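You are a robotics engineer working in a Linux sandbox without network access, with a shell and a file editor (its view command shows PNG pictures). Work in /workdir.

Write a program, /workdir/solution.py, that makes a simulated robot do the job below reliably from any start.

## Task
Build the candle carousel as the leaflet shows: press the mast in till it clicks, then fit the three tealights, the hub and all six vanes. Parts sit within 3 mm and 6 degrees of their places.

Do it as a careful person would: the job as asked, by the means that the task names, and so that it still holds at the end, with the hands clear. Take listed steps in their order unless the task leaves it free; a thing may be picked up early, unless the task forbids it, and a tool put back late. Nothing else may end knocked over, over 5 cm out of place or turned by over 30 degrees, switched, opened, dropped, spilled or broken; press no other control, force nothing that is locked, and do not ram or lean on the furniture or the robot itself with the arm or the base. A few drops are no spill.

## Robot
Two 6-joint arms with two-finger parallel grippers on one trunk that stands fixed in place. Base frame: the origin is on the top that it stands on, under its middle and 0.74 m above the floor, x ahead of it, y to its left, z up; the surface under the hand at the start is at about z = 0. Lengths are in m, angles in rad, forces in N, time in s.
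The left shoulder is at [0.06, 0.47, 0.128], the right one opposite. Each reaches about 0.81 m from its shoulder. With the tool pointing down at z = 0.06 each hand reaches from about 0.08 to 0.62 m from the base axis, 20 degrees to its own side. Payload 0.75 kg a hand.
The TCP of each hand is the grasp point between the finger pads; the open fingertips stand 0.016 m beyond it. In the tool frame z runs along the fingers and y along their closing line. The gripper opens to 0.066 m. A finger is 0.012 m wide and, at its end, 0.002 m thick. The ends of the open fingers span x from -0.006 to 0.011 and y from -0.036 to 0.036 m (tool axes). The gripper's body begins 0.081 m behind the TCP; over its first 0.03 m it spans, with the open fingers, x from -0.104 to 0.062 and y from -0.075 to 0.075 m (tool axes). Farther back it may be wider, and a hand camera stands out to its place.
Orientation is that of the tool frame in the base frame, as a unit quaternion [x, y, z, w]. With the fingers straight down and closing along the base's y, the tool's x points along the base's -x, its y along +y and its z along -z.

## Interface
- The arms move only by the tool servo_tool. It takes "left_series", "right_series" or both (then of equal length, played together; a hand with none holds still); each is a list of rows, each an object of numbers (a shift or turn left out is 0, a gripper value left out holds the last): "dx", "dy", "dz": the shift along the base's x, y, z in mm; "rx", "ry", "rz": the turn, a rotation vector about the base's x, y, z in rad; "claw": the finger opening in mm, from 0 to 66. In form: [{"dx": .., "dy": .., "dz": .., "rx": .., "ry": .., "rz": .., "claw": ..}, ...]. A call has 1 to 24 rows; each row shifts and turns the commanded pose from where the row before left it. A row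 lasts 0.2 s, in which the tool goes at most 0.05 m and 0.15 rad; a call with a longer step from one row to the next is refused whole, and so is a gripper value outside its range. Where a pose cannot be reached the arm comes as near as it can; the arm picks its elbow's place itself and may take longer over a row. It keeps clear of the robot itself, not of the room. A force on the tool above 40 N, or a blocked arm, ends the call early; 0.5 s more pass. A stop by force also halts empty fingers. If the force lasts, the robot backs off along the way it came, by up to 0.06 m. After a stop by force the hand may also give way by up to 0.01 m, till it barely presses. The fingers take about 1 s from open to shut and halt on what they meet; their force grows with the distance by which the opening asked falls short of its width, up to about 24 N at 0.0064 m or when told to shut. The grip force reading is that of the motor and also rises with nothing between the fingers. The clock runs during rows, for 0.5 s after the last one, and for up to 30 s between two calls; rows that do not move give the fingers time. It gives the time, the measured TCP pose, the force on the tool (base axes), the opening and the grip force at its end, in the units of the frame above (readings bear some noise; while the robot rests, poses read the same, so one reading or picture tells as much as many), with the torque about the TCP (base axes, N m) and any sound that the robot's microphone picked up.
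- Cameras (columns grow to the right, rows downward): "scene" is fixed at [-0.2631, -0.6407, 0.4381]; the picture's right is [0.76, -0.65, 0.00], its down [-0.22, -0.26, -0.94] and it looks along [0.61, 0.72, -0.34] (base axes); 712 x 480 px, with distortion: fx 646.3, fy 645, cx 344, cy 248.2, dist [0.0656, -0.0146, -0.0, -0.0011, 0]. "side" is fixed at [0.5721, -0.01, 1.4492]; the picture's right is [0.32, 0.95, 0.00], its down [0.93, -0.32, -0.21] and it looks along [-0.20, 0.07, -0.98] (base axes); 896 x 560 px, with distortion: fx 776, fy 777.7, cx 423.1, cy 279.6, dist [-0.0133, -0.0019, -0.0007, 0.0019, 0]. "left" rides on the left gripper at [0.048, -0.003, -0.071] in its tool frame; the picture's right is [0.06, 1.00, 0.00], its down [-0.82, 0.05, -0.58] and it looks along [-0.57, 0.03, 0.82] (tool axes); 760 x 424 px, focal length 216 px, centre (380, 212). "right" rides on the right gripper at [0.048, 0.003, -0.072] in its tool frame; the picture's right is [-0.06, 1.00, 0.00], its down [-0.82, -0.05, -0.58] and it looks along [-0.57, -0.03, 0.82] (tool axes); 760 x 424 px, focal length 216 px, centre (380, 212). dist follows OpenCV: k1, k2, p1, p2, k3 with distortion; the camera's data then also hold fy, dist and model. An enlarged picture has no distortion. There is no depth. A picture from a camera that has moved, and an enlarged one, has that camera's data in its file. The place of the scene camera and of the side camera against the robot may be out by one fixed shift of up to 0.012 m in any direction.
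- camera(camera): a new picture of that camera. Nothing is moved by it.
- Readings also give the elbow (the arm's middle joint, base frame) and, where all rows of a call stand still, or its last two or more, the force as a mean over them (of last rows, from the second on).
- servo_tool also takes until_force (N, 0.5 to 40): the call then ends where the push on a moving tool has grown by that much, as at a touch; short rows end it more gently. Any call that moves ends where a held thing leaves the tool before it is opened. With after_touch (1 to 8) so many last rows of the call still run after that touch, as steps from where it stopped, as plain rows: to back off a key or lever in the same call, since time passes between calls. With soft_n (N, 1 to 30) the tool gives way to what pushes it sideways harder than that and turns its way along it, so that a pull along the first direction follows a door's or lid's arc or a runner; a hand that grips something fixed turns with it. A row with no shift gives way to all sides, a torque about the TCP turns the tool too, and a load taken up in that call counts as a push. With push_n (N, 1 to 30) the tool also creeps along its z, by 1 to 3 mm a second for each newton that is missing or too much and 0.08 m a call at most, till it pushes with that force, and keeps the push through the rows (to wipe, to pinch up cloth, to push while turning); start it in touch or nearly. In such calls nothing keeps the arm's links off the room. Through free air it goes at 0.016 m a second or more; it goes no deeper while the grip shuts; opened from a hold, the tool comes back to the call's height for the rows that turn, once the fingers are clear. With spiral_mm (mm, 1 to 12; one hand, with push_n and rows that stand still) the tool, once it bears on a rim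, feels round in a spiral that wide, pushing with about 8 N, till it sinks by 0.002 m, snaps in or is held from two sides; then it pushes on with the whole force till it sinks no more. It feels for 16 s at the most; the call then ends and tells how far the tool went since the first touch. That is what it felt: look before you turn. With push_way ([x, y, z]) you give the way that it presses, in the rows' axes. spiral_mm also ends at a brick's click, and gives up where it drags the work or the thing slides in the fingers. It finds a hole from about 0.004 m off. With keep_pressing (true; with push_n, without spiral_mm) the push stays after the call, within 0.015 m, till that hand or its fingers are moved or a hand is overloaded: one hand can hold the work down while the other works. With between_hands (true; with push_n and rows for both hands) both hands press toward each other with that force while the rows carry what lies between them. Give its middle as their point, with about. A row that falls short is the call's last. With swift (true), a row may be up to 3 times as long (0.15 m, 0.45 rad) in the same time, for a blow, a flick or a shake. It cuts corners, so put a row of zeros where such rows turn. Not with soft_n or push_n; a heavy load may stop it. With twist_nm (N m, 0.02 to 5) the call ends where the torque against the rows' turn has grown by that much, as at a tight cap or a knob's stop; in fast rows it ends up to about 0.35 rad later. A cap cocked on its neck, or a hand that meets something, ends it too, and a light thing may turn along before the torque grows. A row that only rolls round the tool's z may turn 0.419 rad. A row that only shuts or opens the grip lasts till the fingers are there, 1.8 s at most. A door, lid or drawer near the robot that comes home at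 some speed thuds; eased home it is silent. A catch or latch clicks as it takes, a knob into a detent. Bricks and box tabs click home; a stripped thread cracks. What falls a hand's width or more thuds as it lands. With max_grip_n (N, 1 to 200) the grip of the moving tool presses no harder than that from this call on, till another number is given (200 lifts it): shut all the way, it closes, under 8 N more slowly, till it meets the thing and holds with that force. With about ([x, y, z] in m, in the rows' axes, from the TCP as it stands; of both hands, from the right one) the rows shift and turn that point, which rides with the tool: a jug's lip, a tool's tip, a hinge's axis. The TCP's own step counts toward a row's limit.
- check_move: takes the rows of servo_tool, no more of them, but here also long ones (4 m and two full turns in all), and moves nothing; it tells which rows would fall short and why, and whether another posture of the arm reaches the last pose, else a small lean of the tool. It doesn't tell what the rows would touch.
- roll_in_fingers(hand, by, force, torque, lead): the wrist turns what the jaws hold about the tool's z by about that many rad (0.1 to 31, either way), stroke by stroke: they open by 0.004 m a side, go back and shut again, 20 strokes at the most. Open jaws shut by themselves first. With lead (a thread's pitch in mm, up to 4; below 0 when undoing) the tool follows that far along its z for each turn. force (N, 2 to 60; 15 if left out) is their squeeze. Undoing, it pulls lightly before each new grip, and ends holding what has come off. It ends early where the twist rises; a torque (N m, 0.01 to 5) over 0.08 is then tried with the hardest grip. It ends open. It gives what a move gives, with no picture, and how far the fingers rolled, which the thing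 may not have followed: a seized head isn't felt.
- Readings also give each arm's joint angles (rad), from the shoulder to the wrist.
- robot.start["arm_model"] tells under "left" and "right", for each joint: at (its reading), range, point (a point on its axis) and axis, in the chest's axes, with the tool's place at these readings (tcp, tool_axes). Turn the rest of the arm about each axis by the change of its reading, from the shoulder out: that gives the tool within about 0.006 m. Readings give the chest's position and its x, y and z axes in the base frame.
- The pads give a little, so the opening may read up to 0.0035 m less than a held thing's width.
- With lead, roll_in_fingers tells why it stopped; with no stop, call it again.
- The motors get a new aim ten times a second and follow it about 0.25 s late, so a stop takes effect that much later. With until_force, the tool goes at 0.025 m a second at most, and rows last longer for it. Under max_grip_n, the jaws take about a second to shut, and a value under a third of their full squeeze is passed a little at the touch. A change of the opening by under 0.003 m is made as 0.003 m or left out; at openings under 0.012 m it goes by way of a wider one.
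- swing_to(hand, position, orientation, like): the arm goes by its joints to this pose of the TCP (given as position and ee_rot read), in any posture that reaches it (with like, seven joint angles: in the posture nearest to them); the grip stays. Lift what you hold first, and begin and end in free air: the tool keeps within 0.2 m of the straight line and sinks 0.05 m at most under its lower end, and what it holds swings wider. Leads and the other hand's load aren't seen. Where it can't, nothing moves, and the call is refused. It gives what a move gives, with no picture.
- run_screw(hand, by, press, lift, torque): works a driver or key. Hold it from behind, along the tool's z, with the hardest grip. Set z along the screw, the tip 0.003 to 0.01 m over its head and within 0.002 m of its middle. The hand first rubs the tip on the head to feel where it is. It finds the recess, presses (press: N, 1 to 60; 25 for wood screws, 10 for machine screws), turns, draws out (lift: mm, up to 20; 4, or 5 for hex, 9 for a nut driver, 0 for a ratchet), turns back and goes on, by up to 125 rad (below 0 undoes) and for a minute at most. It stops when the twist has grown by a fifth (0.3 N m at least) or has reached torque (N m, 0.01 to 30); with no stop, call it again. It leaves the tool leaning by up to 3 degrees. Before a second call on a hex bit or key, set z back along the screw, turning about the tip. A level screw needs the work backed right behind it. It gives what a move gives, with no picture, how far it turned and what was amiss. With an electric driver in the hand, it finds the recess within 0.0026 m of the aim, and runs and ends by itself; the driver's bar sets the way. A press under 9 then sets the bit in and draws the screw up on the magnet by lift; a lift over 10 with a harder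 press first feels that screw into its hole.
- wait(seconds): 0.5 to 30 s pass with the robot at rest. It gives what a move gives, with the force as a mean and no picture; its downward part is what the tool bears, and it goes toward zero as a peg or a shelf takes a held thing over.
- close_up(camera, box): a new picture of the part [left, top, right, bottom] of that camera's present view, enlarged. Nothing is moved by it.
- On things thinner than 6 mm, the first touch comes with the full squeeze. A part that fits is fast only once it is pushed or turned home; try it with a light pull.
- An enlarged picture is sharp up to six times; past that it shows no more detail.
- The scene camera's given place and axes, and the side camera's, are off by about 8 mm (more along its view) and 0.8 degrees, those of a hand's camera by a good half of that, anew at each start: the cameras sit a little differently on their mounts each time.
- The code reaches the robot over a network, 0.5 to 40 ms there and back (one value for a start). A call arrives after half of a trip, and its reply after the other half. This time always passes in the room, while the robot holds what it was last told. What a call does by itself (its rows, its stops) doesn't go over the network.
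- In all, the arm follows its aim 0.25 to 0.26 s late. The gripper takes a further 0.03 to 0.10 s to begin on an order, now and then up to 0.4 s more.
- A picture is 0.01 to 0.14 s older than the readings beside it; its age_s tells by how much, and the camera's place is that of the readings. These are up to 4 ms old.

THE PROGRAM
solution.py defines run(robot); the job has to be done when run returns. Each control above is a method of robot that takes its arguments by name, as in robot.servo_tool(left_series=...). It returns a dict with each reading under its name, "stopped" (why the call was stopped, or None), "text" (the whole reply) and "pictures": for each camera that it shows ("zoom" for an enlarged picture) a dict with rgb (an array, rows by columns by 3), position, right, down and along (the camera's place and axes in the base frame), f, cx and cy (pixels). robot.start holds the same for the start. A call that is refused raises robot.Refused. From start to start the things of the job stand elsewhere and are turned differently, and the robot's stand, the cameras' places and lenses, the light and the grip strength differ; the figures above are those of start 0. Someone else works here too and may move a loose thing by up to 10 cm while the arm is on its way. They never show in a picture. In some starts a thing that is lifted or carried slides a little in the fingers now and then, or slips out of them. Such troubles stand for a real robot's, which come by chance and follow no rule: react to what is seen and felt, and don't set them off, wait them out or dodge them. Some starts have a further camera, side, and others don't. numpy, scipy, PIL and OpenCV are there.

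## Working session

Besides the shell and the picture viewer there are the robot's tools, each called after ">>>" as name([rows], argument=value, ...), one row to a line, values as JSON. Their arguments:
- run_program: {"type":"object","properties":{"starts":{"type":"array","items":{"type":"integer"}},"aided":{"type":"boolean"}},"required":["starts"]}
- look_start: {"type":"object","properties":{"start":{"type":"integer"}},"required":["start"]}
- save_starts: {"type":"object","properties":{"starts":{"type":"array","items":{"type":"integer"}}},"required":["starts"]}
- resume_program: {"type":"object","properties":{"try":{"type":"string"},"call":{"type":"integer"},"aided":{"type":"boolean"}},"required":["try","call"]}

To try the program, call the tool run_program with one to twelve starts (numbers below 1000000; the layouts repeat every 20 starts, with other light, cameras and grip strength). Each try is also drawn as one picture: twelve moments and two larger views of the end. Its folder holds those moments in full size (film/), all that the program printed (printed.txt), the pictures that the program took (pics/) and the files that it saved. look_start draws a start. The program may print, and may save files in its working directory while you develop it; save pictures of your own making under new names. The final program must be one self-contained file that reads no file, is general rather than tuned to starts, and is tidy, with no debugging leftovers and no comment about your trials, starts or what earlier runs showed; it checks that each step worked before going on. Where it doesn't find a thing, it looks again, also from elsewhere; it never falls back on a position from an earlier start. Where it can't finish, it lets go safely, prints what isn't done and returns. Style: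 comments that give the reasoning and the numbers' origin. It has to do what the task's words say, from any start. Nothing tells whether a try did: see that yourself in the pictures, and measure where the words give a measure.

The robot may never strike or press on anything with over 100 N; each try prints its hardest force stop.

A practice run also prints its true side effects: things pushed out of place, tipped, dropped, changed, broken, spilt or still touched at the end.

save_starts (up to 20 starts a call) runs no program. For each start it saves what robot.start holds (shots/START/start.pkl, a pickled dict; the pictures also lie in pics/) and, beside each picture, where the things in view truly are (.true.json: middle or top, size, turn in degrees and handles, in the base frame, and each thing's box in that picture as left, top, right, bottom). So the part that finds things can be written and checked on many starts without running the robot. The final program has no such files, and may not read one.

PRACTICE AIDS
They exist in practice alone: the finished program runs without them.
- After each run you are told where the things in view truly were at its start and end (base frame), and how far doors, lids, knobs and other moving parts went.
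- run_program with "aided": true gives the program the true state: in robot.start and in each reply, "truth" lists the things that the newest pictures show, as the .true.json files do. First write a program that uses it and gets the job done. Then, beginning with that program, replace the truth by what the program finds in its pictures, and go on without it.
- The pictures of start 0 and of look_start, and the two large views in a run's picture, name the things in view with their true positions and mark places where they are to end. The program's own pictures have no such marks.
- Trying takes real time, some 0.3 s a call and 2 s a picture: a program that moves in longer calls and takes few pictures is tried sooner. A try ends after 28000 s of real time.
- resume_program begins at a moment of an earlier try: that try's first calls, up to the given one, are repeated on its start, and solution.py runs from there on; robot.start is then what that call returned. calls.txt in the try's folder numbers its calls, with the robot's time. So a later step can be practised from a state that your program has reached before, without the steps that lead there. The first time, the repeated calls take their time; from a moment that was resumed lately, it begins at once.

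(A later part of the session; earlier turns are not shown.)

View /workdir/runs/047_start225/film.png

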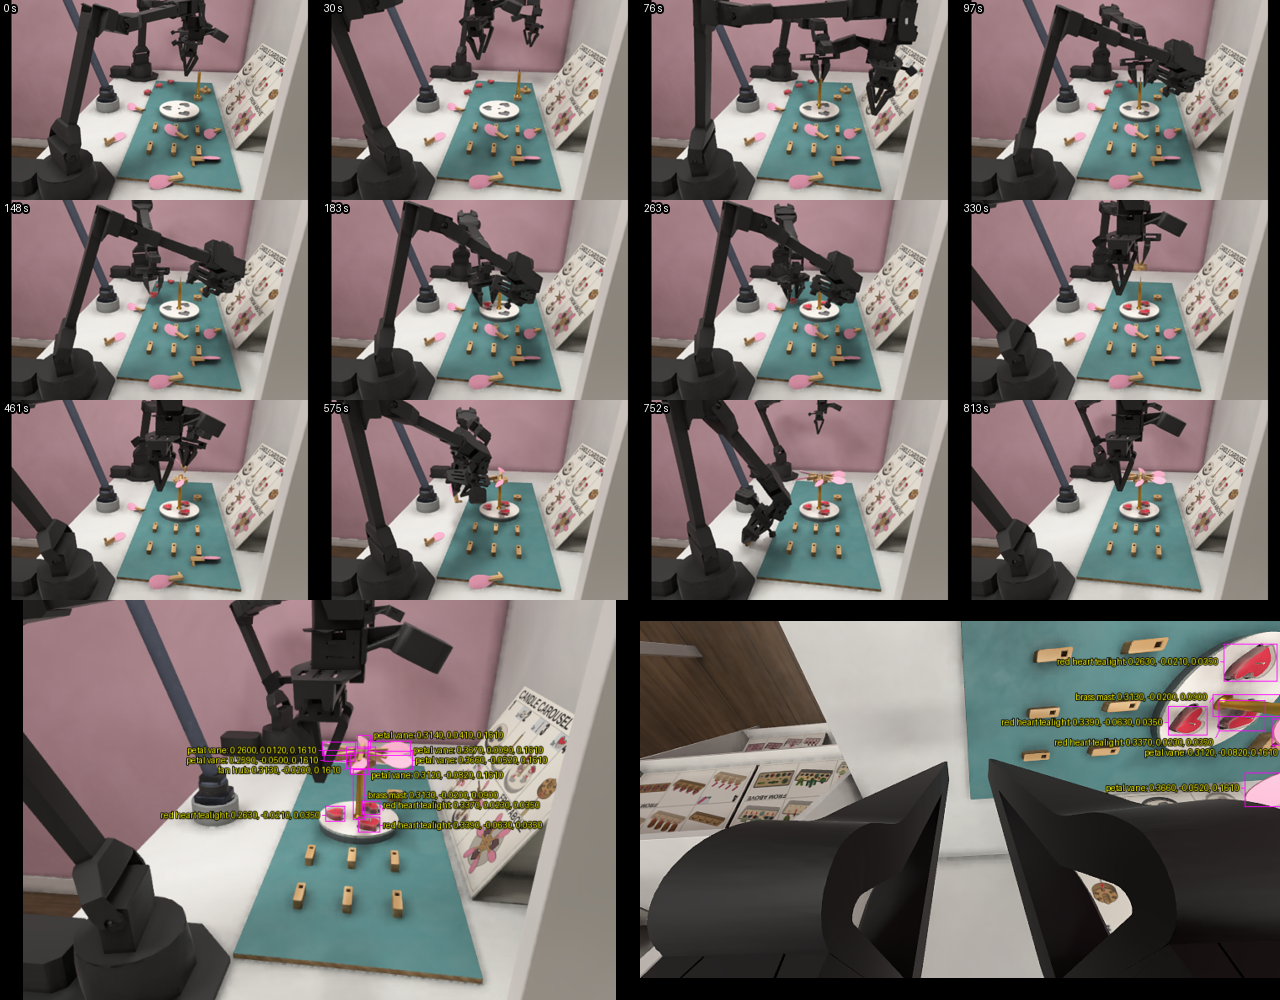

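```bash
cd /workdir; head -12 runs/047_start225/calls.txt | cut -c1-250; cat runs/047_*/calls.txt | sed -E 's/^[ 0-9.]+//; s/[0-9.]+/N/g' | cut -c1-110 | sort | uniq -c | sort -rn | head -30; ls runs/047_start225
```

```text
1 0.8 s swing_to
2 1.5 s swing_to
3 3.0 s servo_tool
4 3.0 s camera
5 4.8 s servo_tool
6 4.8 s camera
7 8.1 s servo_tool
8 8.2 s camera
9 10.9 s servo_tool
10 10.9 s camera
11 15.1 s servo_tool
12 15.1 s camera
   3798 s servo_tool
   1083 s close_up
    210 s camera
     38 s swing_to
      3 s wait
calls.txt
film
film.png
pics
printed.txt
solution.py
```

>>> run_program(starts=[229,230,231,232,233,234,235,236,237,238,239,240])

```text
start 229: the program ran to its end; ended at 637 s after 414 calls; force stops 0; side effects: none; picture: runs/048_start229/film.png
truly, at the start (base frame, m): red heart tealight middle [0.314, 0.326, 0.021], turned -172.0 degrees; red heart tealight middle [0.243, 0.198, 0.021], turned 84.0 degrees; red heart tealight middle [0.263, 0.47, 0.021], turned 111.0 degrees; fan hub middle [0.39, 0.39, 0.026], turned -36.0 degrees; petal vane middle [0.263, -0.155, 0.019], turned -178.0 degrees; petal vane middle [0.358, -0.096, 0.029], turned -90.0 degrees; petal vane middle [0.499, -0.082, 0.019], turned -110.0 degrees; petal vane middle [0.219, -0.287, 0.016], turned -40.0 degrees; petal vane middle [0.365, -0.266, 0.019], turned -67.0 degrees; petal vane middle [0.466, -0.253, 0.019], turned 103.0 degrees; brass mast middle [0.443, 0.23, 0.088], turned -90.0 degrees; carousel base middle [0.363, 0.08, 0.019], turned -90.0 degrees; teal work board middle [0.373, 0.08, 0.014], turned -90.0 degrees; candle carousel leaflet middle [0.645, 0.054, 0.133], turned -90.0 degrees
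truly, at the end (base frame, m): red heart tealight middle [0.387, 0.123, 0.035], turned 150.0 degrees; red heart tealight middle [0.313, 0.08, 0.035], turned -91.0 degrees; red heart tealight middle [0.388, 0.037, 0.035], turned 31.0 degrees; fan hub middle [0.363, 0.08, 0.161], turned 101.0 degrees; petal vane middle [0.409, 0.12, 0.161], turned 41.0 degrees; petal vane middle [0.316, 0.04, 0.161], turned -139.0 degrees; petal vane middle [0.305, 0.1, 0.161], turned 161.0 degrees; petal vane middle [0.421, 0.06, 0.161], turned -19.0 degrees; petal vane middle [0.351, 0.14, 0.161], turned 101.0 degrees; petal vane middle [0.374, 0.02, 0.161], turned -79.0 degrees; brass mast middle [0.363, 0.08, 0.09], turned 176.0 degrees; carousel base middle [0.363, 0.08, 0.019], turned -90.0 degrees

start 230: the program ran to its end; ended at 643 s after 392 calls; force stops 0; side effects: none; picture: runs/048_start230/film.png
truly, at the start (base frame, m): red heart tealight middle [0.26, 0.397, 0.021], turned -166.0 degrees; red heart tealight middle [0.162, -0.015, 0.012], turned -156.0 degrees; red heart tealight middle [0.203, 0.336, 0.018], turned 30.0 degrees; fan hub middle [0.459, 0.356, 0.026], turned 133.0 degrees; petal vane middle [0.284, -0.084, 0.019], turned -18.0 degrees; petal vane middle [0.447, -0.181, 0.015], turned -52.0 degrees; petal vane middle [0.491, 0.224, 0.019], turned 75.0 degrees; petal vane middle [0.292, -0.347, 0.019], turned -109.0 degrees; petal vane middle [0.342, -0.225, 0.023], turned -82.0 degrees; petal vane middle [0.452, -0.296, 0.019], turned 62.0 degrees; brass mast middle [0.443, 0.18, 0.088], turned -90.0 degrees; carousel base middle [0.363, 0.03, 0.019], turned -90.0 degrees; teal work board middle [0.373, 0.03,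 0.014], turned -90.0 degrees; candle carousel leaflet middle [0.64, 0.03, 0.133], turned -90.0 degrees
truly, at the end (base frame, m): red heart tealight middle [0.388, -0.013, 0.035], turned 30.0 degrees; red heart tealight middle [0.314, 0.029, 0.035], turned -90.0 degrees; red heart tealight middle [0.388, 0.074, 0.035], turned 150.0 degrees; fan hub middle [0.363, 0.03, 0.161], turned -24.0 degrees; petal vane middle [0.307, 0.055, 0.161], turned 156.0 degrees; petal vane middle [0.369, -0.031, 0.161], turned -84.0 degrees; petal vane middle [0.413, 0.066, 0.161], turned 36.0 degrees; petal vane middle [0.419, 0.005, 0.161], turned -24.0 degrees; petal vane middle [0.313, -0.006, 0.161], turned -144.0 degrees; petal vane middle [0.357, 0.091, 0.161], turned 96.0 degrees; brass mast middle [0.363, 0.03, 0.09], turned 179.0 degrees

start 231: the program ran to its end; ended at 667 s after 406 calls; force stops 0; side effects: none; picture: runs/048_start231/film.png
truly, at the start (base frame, m): red heart tealight middle [0.22, 0.035, 0.021], turned -121.0 degrees; red heart tealight middle [0.207, -0.034, 0.019], turned 144.0 degrees; red heart tealight middle [0.268, 0.32, 0.021], turned 42.0 degrees; fan hub middle [0.467, 0.288, 0.026], turned 25.0 degrees; petal vane middle [0.163, -0.294, 0.011], turned 144.0 degrees; petal vane middle [0.387, -0.208, 0.019], turned -3.0 degrees; petal vane middle [0.498, -0.183, 0.019], turned -64.0 degrees; petal vane middle [0.208, -0.379, 0.014], turned 146.0 degrees; petal vane middle [0.404, -0.383, 0.018], turned -3.0 degrees; petal vane middle [0.483, -0.298, 0.019], turned 135.0 degrees; brass mast middle [0.443, 0.13, 0.088], turned -90.0 degrees; carousel base middle [0.363, -0.02, 0.019], turned -90.0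 degrees; teal work board middle [0.373, -0.02, 0.014], turned -90.0 degrees; candle carousel leaflet middle [0.646, -0.008, 0.133], turned -89.0 degrees
truly, at the end (base frame, m): red heart tealight middle [0.314, -0.02, 0.035], turned -90.0 degrees; red heart tealight middle [0.388, -0.063, 0.035], turned 31.0 degrees; red heart tealight middle [0.389, 0.022, 0.035], turned 150.0 degrees; fan hub middle [0.363, -0.02, 0.161], turned -145.0 degrees; petal vane middle [0.414, 0.015, 0.161], turned 34.0 degrees; petal vane middle [0.312, -0.055, 0.161], turned -145.0 degrees; petal vane middle [0.307, 0.006, 0.161], turned 155.0 degrees; petal vane middle [0.368, -0.081, 0.161], turned -85.0 degrees; petal vane middle [0.358, 0.041, 0.161], turned 95.0 degrees; petal vane middle [0.419, -0.046, 0.161], turned -25.0 degrees; brass mast middle [0.363, -0.02, 0.09], turned -85.0 degrees

start 232: the program ran to its end; ended at 704 s after 460 calls; force stops 0; side effects: none; picture: runs/048_start232/film.png
truly, at the start (base frame, m): red heart tealight middle [0.201, 0.192, 0.017], turned -84.0 degrees; red heart tealight middle [0.23, 0.031, 0.021], turned 94.0 degrees; red heart tealight middle [0.293, 0.327, 0.021], turned -54.0 degrees; fan hub middle [0.473, 0.203, 0.026], turned -167.0 degrees; petal vane middle [0.188, -0.094, 0.016], turned 110.0 degrees; petal vane middle [0.425, -0.209, 0.019], turned -27.0 degrees; petal vane middle [0.465, -0.154, 0.023], turned 159.0 degrees; petal vane middle [0.209, -0.33, 0.014], turned 161.0 degrees; petal vane middle [0.426, -0.367, 0.019], turned 86.0 degrees; petal vane middle [0.486, -0.412, 0.014], turned -106.0 degrees; brass mast middle [0.443, 0.13, 0.088], turned -90.0 degrees;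 carousel base middle [0.363, -0.02, 0.019], turned -90.0 degrees; teal work board middle [0.373, -0.02, 0.014], turned -90.0 degrees; candle carousel leaflet middle [0.651, -0.021, 0.133], turned -90.0 degrees
truly, at the end (base frame, m): red heart tealight middle [0.314, -0.02, 0.035], turned -90.0 degrees; red heart tealight middle [0.388, 0.022, 0.035], turned 150.0 degrees; red heart tealight middle [0.389, -0.062, 0.035], turned 32.0 degrees; fan hub middle [0.363, -0.02, 0.161], turned 150.0 degrees; petal vane middle [0.363, 0.041, 0.161], turned 90.0 degrees; petal vane middle [0.31, 0.011, 0.161], turned 150.0 degrees; petal vane middle [0.31, -0.05, 0.161], turned -150.0 degrees; petal vane middle [0.417, -0.051, 0.161], turned -30.0 degrees; petal vane middle [0.363, -0.082, 0.161], turned -90.0 degrees; petal vane middle [0.416, 0.011, 0.161], turned 30.0 degrees; brass mast middle [0.363, -0.02, 0.09], turned -86.0 degrees

start 233: the program ran to its end; ended at 656 s after 427 calls; force stops 0; side effects: none; picture: runs/048_start233/film.png
truly, at the start (base frame, m): red heart tealight middle [0.204, 0.257, 0.018], turned 175.0 degrees; red heart tealight middle [0.116, 0.147, 0.012], turned -18.0 degrees; red heart tealight middle [0.26, 0.141, 0.021], turned -170.0 degrees; fan hub middle [0.456, 0.3, 0.026], turned -105.0 degrees; petal vane middle [0.204, -0.344, 0.012], turned -138.0 degrees; petal vane middle [0.358, -0.196, 0.029], turned -90.0 degrees; petal vane middle [0.436, -0.168, 0.029], turned -104.0 degrees; petal vane middle [0.2, -0.235, 0.012], turned -34.0 degrees; petal vane middle [0.358, -0.321, 0.029], turned -90.0 degrees; petal vane middle [0.445, -0.279, 0.02], turned -82.0 degrees; brass mast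 middle [0.443, 0.13, 0.088], turned -90.0 degrees; carousel base middle [0.363, -0.02, 0.019], turned -90.0 degrees; teal work board middle [0.373, -0.02, 0.014], turned -90.0 degrees; candle carousel leaflet middle [0.641, -0.023, 0.133], turned -90.0 degrees
truly, at the end (base frame, m): red heart tealight middle [0.388, -0.062, 0.035], turned 30.0 degrees; red heart tealight middle [0.389, 0.023, 0.035], turned 150.0 degrees; red heart tealight middle [0.312, -0.021, 0.035], turned -90.0 degrees; fan hub middle [0.363, -0.02, 0.161], turned 31.0 degrees; petal vane middle [0.415, 0.012, 0.161], turned 31.0 degrees; petal vane middle [0.31, -0.052, 0.161], turned -149.0 degrees; petal vane middle [0.309, 0.009, 0.161], turned 151.0 degrees; petal vane middle [0.417, -0.05, 0.161], turned -29.0 degrees; petal vane middle [0.365, -0.082, 0.161], turned -89.0 degrees; petal vane middle [0.362, 0.041, 0.161], turned 91.0 degrees; brass mast middle [0.363, -0.02, 0.09], turned -86.0 degrees

start 234: the program ran to its end; ended at 634 s after 390 calls; force stops 0; side effects: none; picture: runs/048_start234/film.png
truly, at the start (base frame, m): red heart tealight middle [0.233, 0.32, 0.021], turned 32.0 degrees; red heart tealight middle [0.164, -0.07, 0.021], turned -171.0 degrees; red heart tealight middle [0.159, 0.17, 0.02], turned 34.0 degrees; fan hub middle [0.425, 0.175, 0.026], turned -167.0 degrees; petal vane middle [0.159, -0.306, 0.01], turned 69.0 degrees; petal vane middle [0.308, -0.246, 0.029], turned -90.0 degrees; petal vane middle [0.387, -0.191, 0.021], turned -4.0 degrees; petal vane middle [0.26, -0.437, 0.015], turned 99.0 degrees; petal vane middle [0.468, -0.311, 0.019], turned 168.0 degrees; petal vane middle [0.38, -0.415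, 0.019], turned -134.0 degrees; brass mast middle [0.393, 0.08, 0.088], turned -90.0 degrees; carousel base middle [0.313, -0.07, 0.019], turned -90.0 degrees; teal work board middle [0.323, -0.07, 0.014], turned -90.0 degrees; candle carousel leaflet middle [0.603, -0.059, 0.133], turned -90.0 degrees
truly, at the end (base frame, m): red heart tealight middle [0.264, -0.071, 0.035], turned -89.0 degrees; red heart tealight middle [0.339, -0.113, 0.035], turned 30.0 degrees; red heart tealight middle [0.338, -0.028, 0.035], turned 150.0 degrees; fan hub middle [0.313, -0.07, 0.161], turned 148.0 degrees; petal vane middle [0.368, -0.041, 0.161], turned 28.0 degrees; petal vane middle [0.365, -0.102, 0.161], turned -32.0 degrees; petal vane middle [0.258, -0.098, 0.161], turned -152.0 degrees; petal vane middle [0.311, -0.131, 0.161], turned -92.0 degrees; petal vane middle [0.261, -0.037, 0.161], turned 148.0 degrees; petal vane middle [0.316, -0.008, 0.161], turned 88.0 degrees; brass mast middle [0.313, -0.07, 0.09], turned -85.0 degrees; carousel base middle [0.313, -0.07, 0.019], turned -90.0 degrees

start 235: the program ran to its end; ended at 834 s after 495 calls; force stops 0; side effects: none; picture: runs/048_start235/film.png
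truly, at the start (base frame, m): red heart tealight middle [0.237, 0.24, 0.021], turned 18.0 degrees; red heart tealight middle [0.233, 0.002, 0.021], turned -135.0 degrees; red heart tealight middle [0.305, 0.12, 0.021], turned -97.0 degrees; fan hub middle [0.411, 0.323, 0.026], turned 88.0 degrees; petal vane middle [0.225, -0.088, 0.02], turned 58.0 degrees; petal vane middle [0.428, 0.206, 0.018], turned 73.0 degrees; petal vane middle [0.502, -0.225, 0.019], turned -99.0 degrees; petal vane middle [0.179, -0.224, 0.008], turned -125.0 degrees; petal vane middle [0.311, -0.37, 0.019], turned 119.0 degrees; petal vane middle [0.438, -0.421, 0.014], turned -89.0 degrees; brass mast middle [0.443, 0.13, 0.088], turned -90.0 degrees; carousel base middle [0.363, -0.02, 0.019], turned -90.0 degrees; teal work board middle [0.373, -0.02, 0.014], turned -90.0 degrees; candle carousel leaflet middle [0.648, -0.029, 0.133], turned -90.0 degrees
truly, at the end (base frame, m): red heart tealight middle [0.387, -0.063, 0.035], turned 30.0 degrees; red heart tealight middle [0.39, 0.023, 0.035], turned 150.0 degrees; red heart tealight middle [0.312, -0.019, 0.035], turned -90.0 degrees; fan hub middle [0.363, -0.02, 0.161], turned -85.0 degrees; petal vane middle [0.307, 0.006, 0.161], turned 155.0 degrees; petal vane middle [0.413, 0.016, 0.161], turned 35.0 degrees; petal vane middle [0.358, 0.042, 0.161], turned 95.0 degrees; petal vane middle [0.369, -0.081, 0.161], turned -85.0 degrees; petal vane middle [0.419, -0.045, 0.161], turned -25.0 degrees; petal vane middle [0.313, -0.055, 0.161], turned -145.0 degrees; brass mast middle [0.363, -0.02, 0.09], turned -88.0 degrees

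start 236: the program ran to its end; ended at 662 s after 441 calls; force stops 0; side effects: none; picture: runs/048_start236/film.png
truly, at the start (base frame, m): red heart tealight middle [0.22, 0.023, 0.021], turned -108.0 degrees; red heart tealight middle [0.253, 0.453, 0.021], turned -26.0 degrees; red heart tealight middle [0.307, 0.231, 0.021], turned -178.0 degrees; fan hub middle [0.488, 0.31, 0.026], turned 12.0 degrees; petal vane middle [0.283, -0.102, 0.017], turned 3.0 degrees; petal vane middle [0.397, -0.069, 0.018], turned 107.0 degrees; petal vane middle [0.465, -0.07, 0.019], turned 87.0 degrees; petal vane middle [0.271, -0.198, 0.029], turned 144.0 degrees; petal vane middle [0.339, -0.323, 0.014], turned -104.0 degrees; petal vane middle [0.475, -0.194, 0.019], turned 120.0 degrees; brass mast middle [0.443, 0.23, 0.088], turned -90.0 degrees; carousel base middle [0.363, 0.08, 0.019], turned -90.0 degrees; teal work board middle [0.373, 0.08, 0.014], turned -90.0 degrees; candle carousel leaflet middle [0.644, -0.017, 0.133], turned -91.0 degrees
truly, at the end (base frame, m): red heart tealight middle [0.313, 0.079, 0.035], turned -91.0 degrees; red heart tealight middle [0.388, 0.037, 0.035], turned 30.0 degrees; red heart tealight middle [0.388, 0.124, 0.035], turned 150.0 degrees; fan hub middle [0.363, 0.08, 0.161], turned 86.0 degrees; petal vane middle [0.312, 0.114, 0.161], turned 146.0 degrees; petal vane middle [0.414, 0.045, 0.161], turned -34.0 degrees; petal vane middle [0.418, 0.106, 0.161], turned 26.0 degrees; petal vane middle [0.308, 0.053, 0.161], turned -154.0 degrees; petal vane middle [0.367, 0.141, 0.161], turned 86.0 degrees; petal vane middle [0.359, 0.018, 0.161], turned -94.0 degrees; brass mast middle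 [0.363, 0.08, 0.09], turned 147.0 degrees; carousel base middle [0.363, 0.08, 0.019], turned -90.0 degrees; teal work board middle [0.373, 0.08, 0.014], turned -90.0 degrees

start 237: the program ran to its end; ended at 606 s after 405 calls; force stops 0; side effects: none; picture: runs/048_start237/film.png
truly, at the start (base frame, m): red heart tealight middle [0.248, 0.265, 0.021], turned 141.0 degrees; red heart tealight middle [0.264, 0.36, 0.021], turned 72.0 degrees; red heart tealight middle [0.153, 0.243, 0.018], turned 89.0 degrees; fan hub middle [0.327, 0.253, 0.026], turned -90.0 degrees; petal vane middle [0.11, -0.003, 0.011], turned 154.0 degrees; petal vane middle [0.308, -0.195, 0.029], turned -90.0 degrees; petal vane middle [0.454, 0.111, 0.019], turned -91.0 degrees; petal vane middle [0.199, -0.335, 0.019], turned 142.0 degrees; petal vane middle [0.387, -0.287, 0.03], turned 17.0 degrees; petal vane middle [0.407, -0.394, 0.014], turned -148.0 degrees; brass mast middle [0.393, 0.13, 0.088], turned -90.0 degrees; carousel base middle [0.313, -0.02, 0.019], turned -90.0 degrees; teal work board middle [0.323, -0.02, 0.014], turned -90.0 degrees; candle carousel leaflet middle [0.59, -0.02, 0.133], turned -90.0 degrees
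truly, at the end (base frame, m): red heart tealight middle [0.263, -0.02, 0.035], turned -90.0 degrees; red heart tealight middle [0.338, -0.063, 0.035], turned 30.0 degrees; red heart tealight middle [0.338, 0.023, 0.035], turned 150.0 degrees; fan hub middle [0.313, -0.02, 0.161], turned 89.0 degrees; petal vane middle [0.314, 0.041, 0.161], turned 89.0 degrees; petal vane middle [0.312, -0.081, 0.161], turned -91.0 degrees; petal vane middle [0.259, -0.05, 0.161], turned -151.0 degrees; petal vane middle [0.26, 0.012, 0.161], turned 149.0 degrees; petal vane middle [0.366, -0.052, 0.161], turned -31.0 degrees; petal vane middle [0.367, 0.01, 0.161], turned 29.0 degrees; brass mast middle [0.313, -0.02, 0.09], turned 10.0 degrees

start 238: the program ran to its end; ended at 743 s after 447 calls; force stops 0; side effects: none; picture: runs/048_start238/film.png
truly, at the start (base frame, m): red heart tealight middle [0.241, -0.042, 0.021], turned 110.0 degrees; red heart tealight middle [0.279, 0.146, 0.021], turned -112.0 degrees; red heart tealight middle [0.22, 0.252, 0.021], turned 146.0 degrees; fan hub middle [0.431, 0.258, 0.026], turned -77.0 degrees; petal vane middle [0.167, -0.214, 0.01], turned 138.0 degrees; petal vane middle [0.489, -0.094, 0.019], turned 56.0 degrees; petal vane middle [0.432, -0.227, 0.02], turned -34.0 degrees; petal vane middle [0.206, -0.126, 0.012], turned -15.0 degrees; petal vane middle [0.485, -0.353, 0.018], turned 82.0 degrees; petal vane middle [0.38, -0.388, 0.015], turned 62.0 degrees; brass mast middle [0.443, 0.13, 0.088], turned -90.0 degrees; carousel base middle [0.363, -0.02, 0.019], turned -90.0 degrees; teal work board middle [0.373, -0.02, 0.014], turned -90.0 degrees; candle carousel leaflet middle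 [0.64, -0.02, 0.133], turned -90.0 degrees
truly, at the end (base frame, m): red heart tealight middle [0.314, -0.019, 0.035], turned -91.0 degrees; red heart tealight middle [0.389, 0.023, 0.035], turned 149.0 degrees; red heart tealight middle [0.389, -0.062, 0.035], turned 32.0 degrees; fan hub middle [0.363, -0.02, 0.161], turned 155.0 degrees; petal vane middle [0.313, -0.056, 0.161], turned -145.0 degrees; petal vane middle [0.369, -0.081, 0.161], turned -85.0 degrees; petal vane middle [0.307, 0.006, 0.161], turned 155.0 degrees; petal vane middle [0.413, 0.016, 0.161], turned 35.0 degrees; petal vane middle [0.419, -0.046, 0.161], turned -25.0 degrees; petal vane middle [0.357, 0.041, 0.161], turned 95.0 degrees; brass mast middle [0.363, -0.02, 0.09], turned -85.0 degrees

start 239: the program ran to its end; ended at 589 s after 396 calls; force stops 0; side effects: none; picture: runs/048_start239/film.png
truly, at the start (base frame, m): red heart tealight middle [0.208, 0.091, 0.02], turned 26.0 degrees; red heart tealight middle [0.287, 0.144, 0.021], turned -167.0 degrees; red heart tealight middle [0.199, 0.238, 0.017], turned 114.0 degrees; fan hub middle [0.43, 0.249, 0.026], turned -99.0 degrees; petal vane middle [0.266, -0.17, 0.017], turned -103.0 degrees; petal vane middle [0.349, -0.173, 0.029], turned -107.0 degrees; petal vane middle [0.477, -0.199, 0.019], turned -120.0 degrees; petal vane middle [0.269, -0.333, 0.018], turned 15.0 degrees; petal vane middle [0.358, -0.321, 0.029], turned -90.0 degrees; petal vane middle [0.454, -0.343, 0.019], turned 78.0 degrees; brass mast middle [0.443, 0.13, 0.088], turned -90.0 degrees; carousel base middle [0.363, -0.02, 0.019], turned -90.0 degrees; teal work board middle [0.373, -0.02, 0.014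], turned -90.0 degrees; candle carousel leaflet middle [0.648, 0.026, 0.133], turned -90.0 degrees
truly, at the end (base frame, m): red heart tealight middle [0.388, 0.023, 0.035], turned 150.0 degrees; red heart tealight middle [0.313, -0.021, 0.035], turned -90.0 degrees; red heart tealight middle [0.388, -0.064, 0.035], turned 30.0 degrees; fan hub middle [0.363, -0.02, 0.161], turned 25.0 degrees; petal vane middle [0.358, -0.081, 0.161], turned -95.0 degrees; petal vane middle [0.307, -0.046, 0.161], turned -155.0 degrees; petal vane middle [0.312, 0.015, 0.161], turned 145.0 degrees; petal vane middle [0.368, 0.041, 0.161], turned 85.0 degrees; petal vane middle [0.418, 0.007, 0.161], turned 26.0 degrees; petal vane middle [0.413, -0.055, 0.161], turned -35.0 degrees; brass mast middle [0.363, -0.02, 0.09], turned -86.0 degrees

start 240: the program ran to its end; ended at 673 s after 444 calls; force stops 0; side effects: none; picture: runs/048_start240/film.png
truly, at the start (base frame, m): red heart tealight middle [0.29, 0.49, 0.017], turned 129.0 degrees; red heart tealight middle [0.232, 0.226, 0.021], turned 48.0 degrees; red heart tealight middle [0.199, 0.149, 0.017], turned -110.0 degrees; fan hub middle [0.359, 0.306, 0.026], turned -102.0 degrees; petal vane middle [0.206, -0.236, 0.01], turned 68.0 degrees; petal vane middle [0.348, -0.06, 0.029], turned 125.0 degrees; petal vane middle [0.451, -0.108, 0.019], turned -10.0 degrees; petal vane middle [0.21, -0.087, 0.015], turned 51.0 degrees; petal vane middle [0.341, -0.219, 0.02], turned 69.0 degrees; petal vane middle [0.521, -0.233, 0.015], turned 122.0 degrees; brass mast middle [0.443, 0.23, 0.088], turned -90.0 degrees; carousel base middle [0.363, 0.08, 0.019], turned -90.0 degrees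; teal work board middle [0.373, 0.08, 0.014], turned -90.0 degrees; candle carousel leaflet middle [0.64, 0.08, 0.133], turned -90.0 degrees
truly, at the end (base frame, m): red heart tealight middle [0.388, 0.037, 0.035], turned 30.0 degrees; red heart tealight middle [0.389, 0.122, 0.035], turned 150.0 degrees; red heart tealight middle [0.312, 0.08, 0.035], turned -90.0 degrees; fan hub middle [0.363, 0.08, 0.161], turned -35.0 degrees; petal vane middle [0.413, 0.045, 0.161], turned -35.0 degrees; petal vane middle [0.368, 0.141, 0.161], turned 85.0 degrees; petal vane middle [0.418, 0.106, 0.161], turned 25.0 degrees; petal vane middle [0.307, 0.054, 0.161], turned -155.0 degrees; petal vane middle [0.312, 0.115, 0.161], turned 145.0 degrees; petal vane middle [0.357, 0.019, 0.161], turned -95.0 degrees; brass mast middle [0.363, 0.08, 0.09], turned 147.0 degrees; carousel base middle [0.363, 0.08, 0.019], turned -90.0 degrees; teal work board middle [0.373, 0.08, 0.014], turned -90.0 degrees
```

```bash
cd /workdir; echo "printed bytes:"; cat runs/047_*/printed.txt runs/048_*/printed.txt | wc -c; md5sum solution.py runs/048_start240/solution.py; grep -n -i -E "open\(|pickle|truth|\blog\(|keep\(|start [0-9]+|\btrial run|earlier run|TODO|debug" solution.py | grep -v "self.open(\|def open(" ; grep -n "^import\|^from\|print(" solution.py; sed -n 1,40p solution.py; tail -30 solution.py
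```

```text
printed bytes:
0
bb1bc31d6be86598f1acb49d3a3c8454  solution.py
bb1bc31d6be86598f1acb49d3a3c8454  runs/048_start240/solution.py
464:    """log(R/G) and log(B/G), which hardly change with brightness; +8 tames the grain in shadows."""
465:    logs = np.log(rgb + np.float32(8))
18:import collections
19:import contextlib
20:import copy
21:import functools
22:import itertools
23:import math
25:import cv2
26:import numpy as np
27:from scipy.spatial import ConvexHull, cKDTree
28:from scipy.spatial.transform import Rotation
3039:                print("Not done: %d of %d %s(s) not fitted." % (count - len(seated), count, name))
3041:                print("Not sure: a %s may not be quite home." % name)
3049:        print("Stopped early:", trouble)
"""Builds the candle carousel: the mast, three tealights, the hub and six vanes.

The arms are soft and their readings are off by degrees, while the pegs have
under a millimetre of play. So everything rests on the hands' own cameras:

1. Both hands look over the table. Fitting the work board to those pictures
   calibrates the arms, and the loose parts are found in the same pictures.
2. For each part a planner chooses the grasp, with a hand-over or a stop on
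   the board where one grasp can't both pick it up and seat it. The hub is
   turned to bring free slots within reach.
3. A model of the part is fitted to a close-up before it is grasped, once it
   is held, over its seat and after it is let go. Whatever fails is looked at
   again and planned anew; a part that has gone missing is searched for.

The sections run from the general to the particular; run() is at the end.
"""

import collections
import contextlib
import copy
import functools
import itertools
import math

import cv2
import numpy as np
from scipy.spatial import ConvexHull, cKDTree
from scipy.spatial.transform import Rotation

cv2.setNumThreads(1)
MM = 1e-3
DEG = math.pi / 180
X, Y, Z = np.eye(3)


# --------------------------------------------------------------------------
# Rigid motions (4x4 matrices; a_b maps coordinates of frame b into frame a)
# --------------------------------------------------------------------------

def rot(vector):

    def build(self):
        self.follow_up(self.take_stock(self.survey()))
        self.assemble()

    def finish(self):
        """Leave the hands empty and clear of the work, and say what is not done."""
        for _ in range(2):      # what can't be laid down from where a hand is may be from where it parks
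            for arm in self.arms:
                with contextlib.suppress(Trouble):
                    if arm.held:
                        self.lay_down(arm)
            for arm in self.arms:
                with contextlib.suppress(Trouble):
                    self.park(arm)
        for name, count in KIT.items():
            seated = self.scene.seated(name)
            if len(seated) < count:
                print("Not done: %d of %d %s(s) not fitted." % (count - len(seated), count, name))
            if any(part.doubtful for part in seated):
                print("Not sure: a %s may not be quite home." % name)


def run(robot):
    job = Job(robot)
    try:
        job.build()
    except Trouble as trouble:
        print("Stopped early:", trouble)
    job.finish()
```

View /workdir/runs/048_start235/film.png

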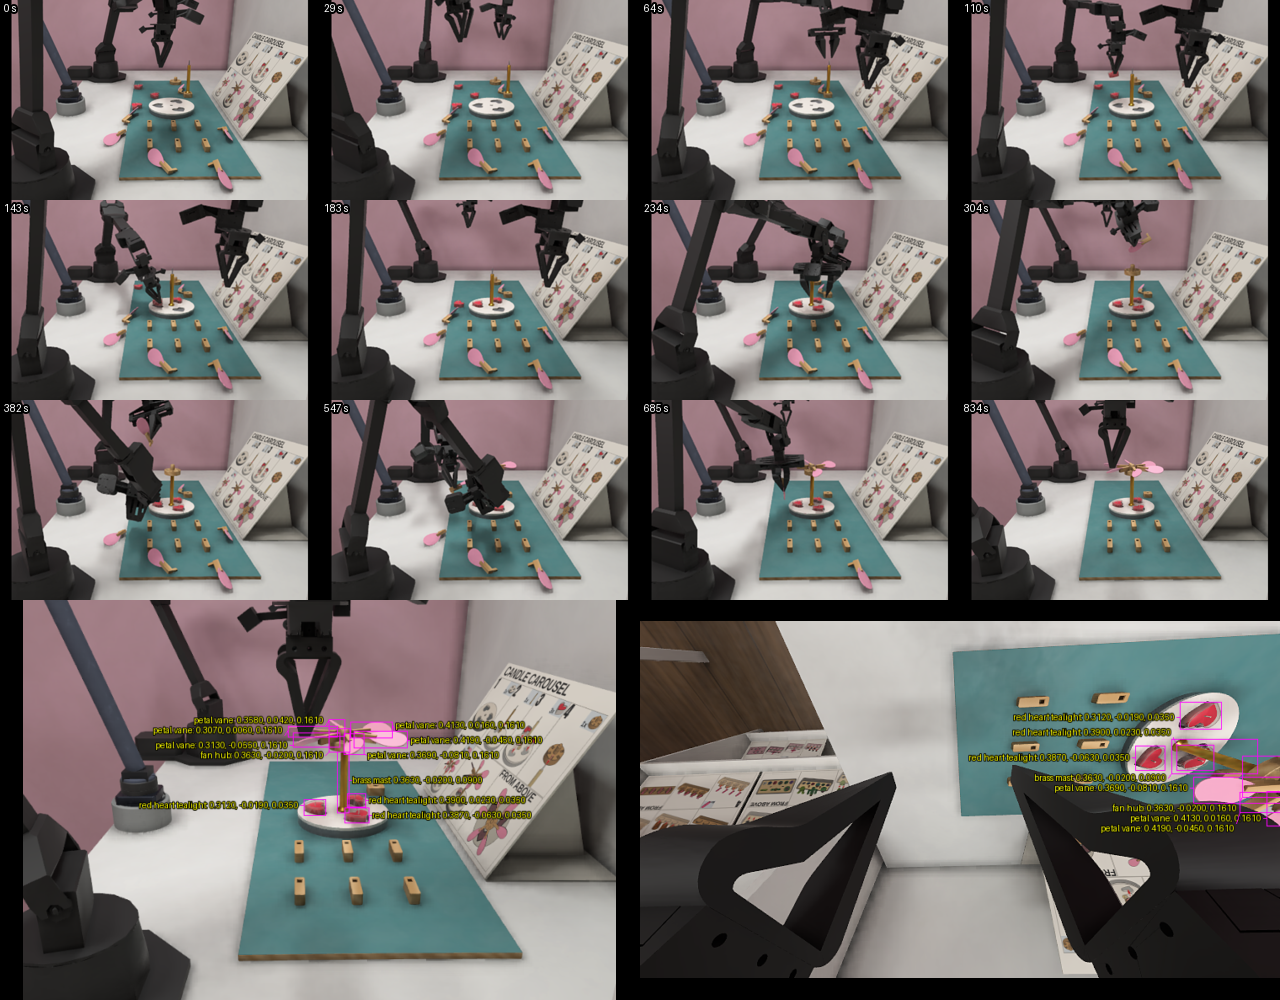

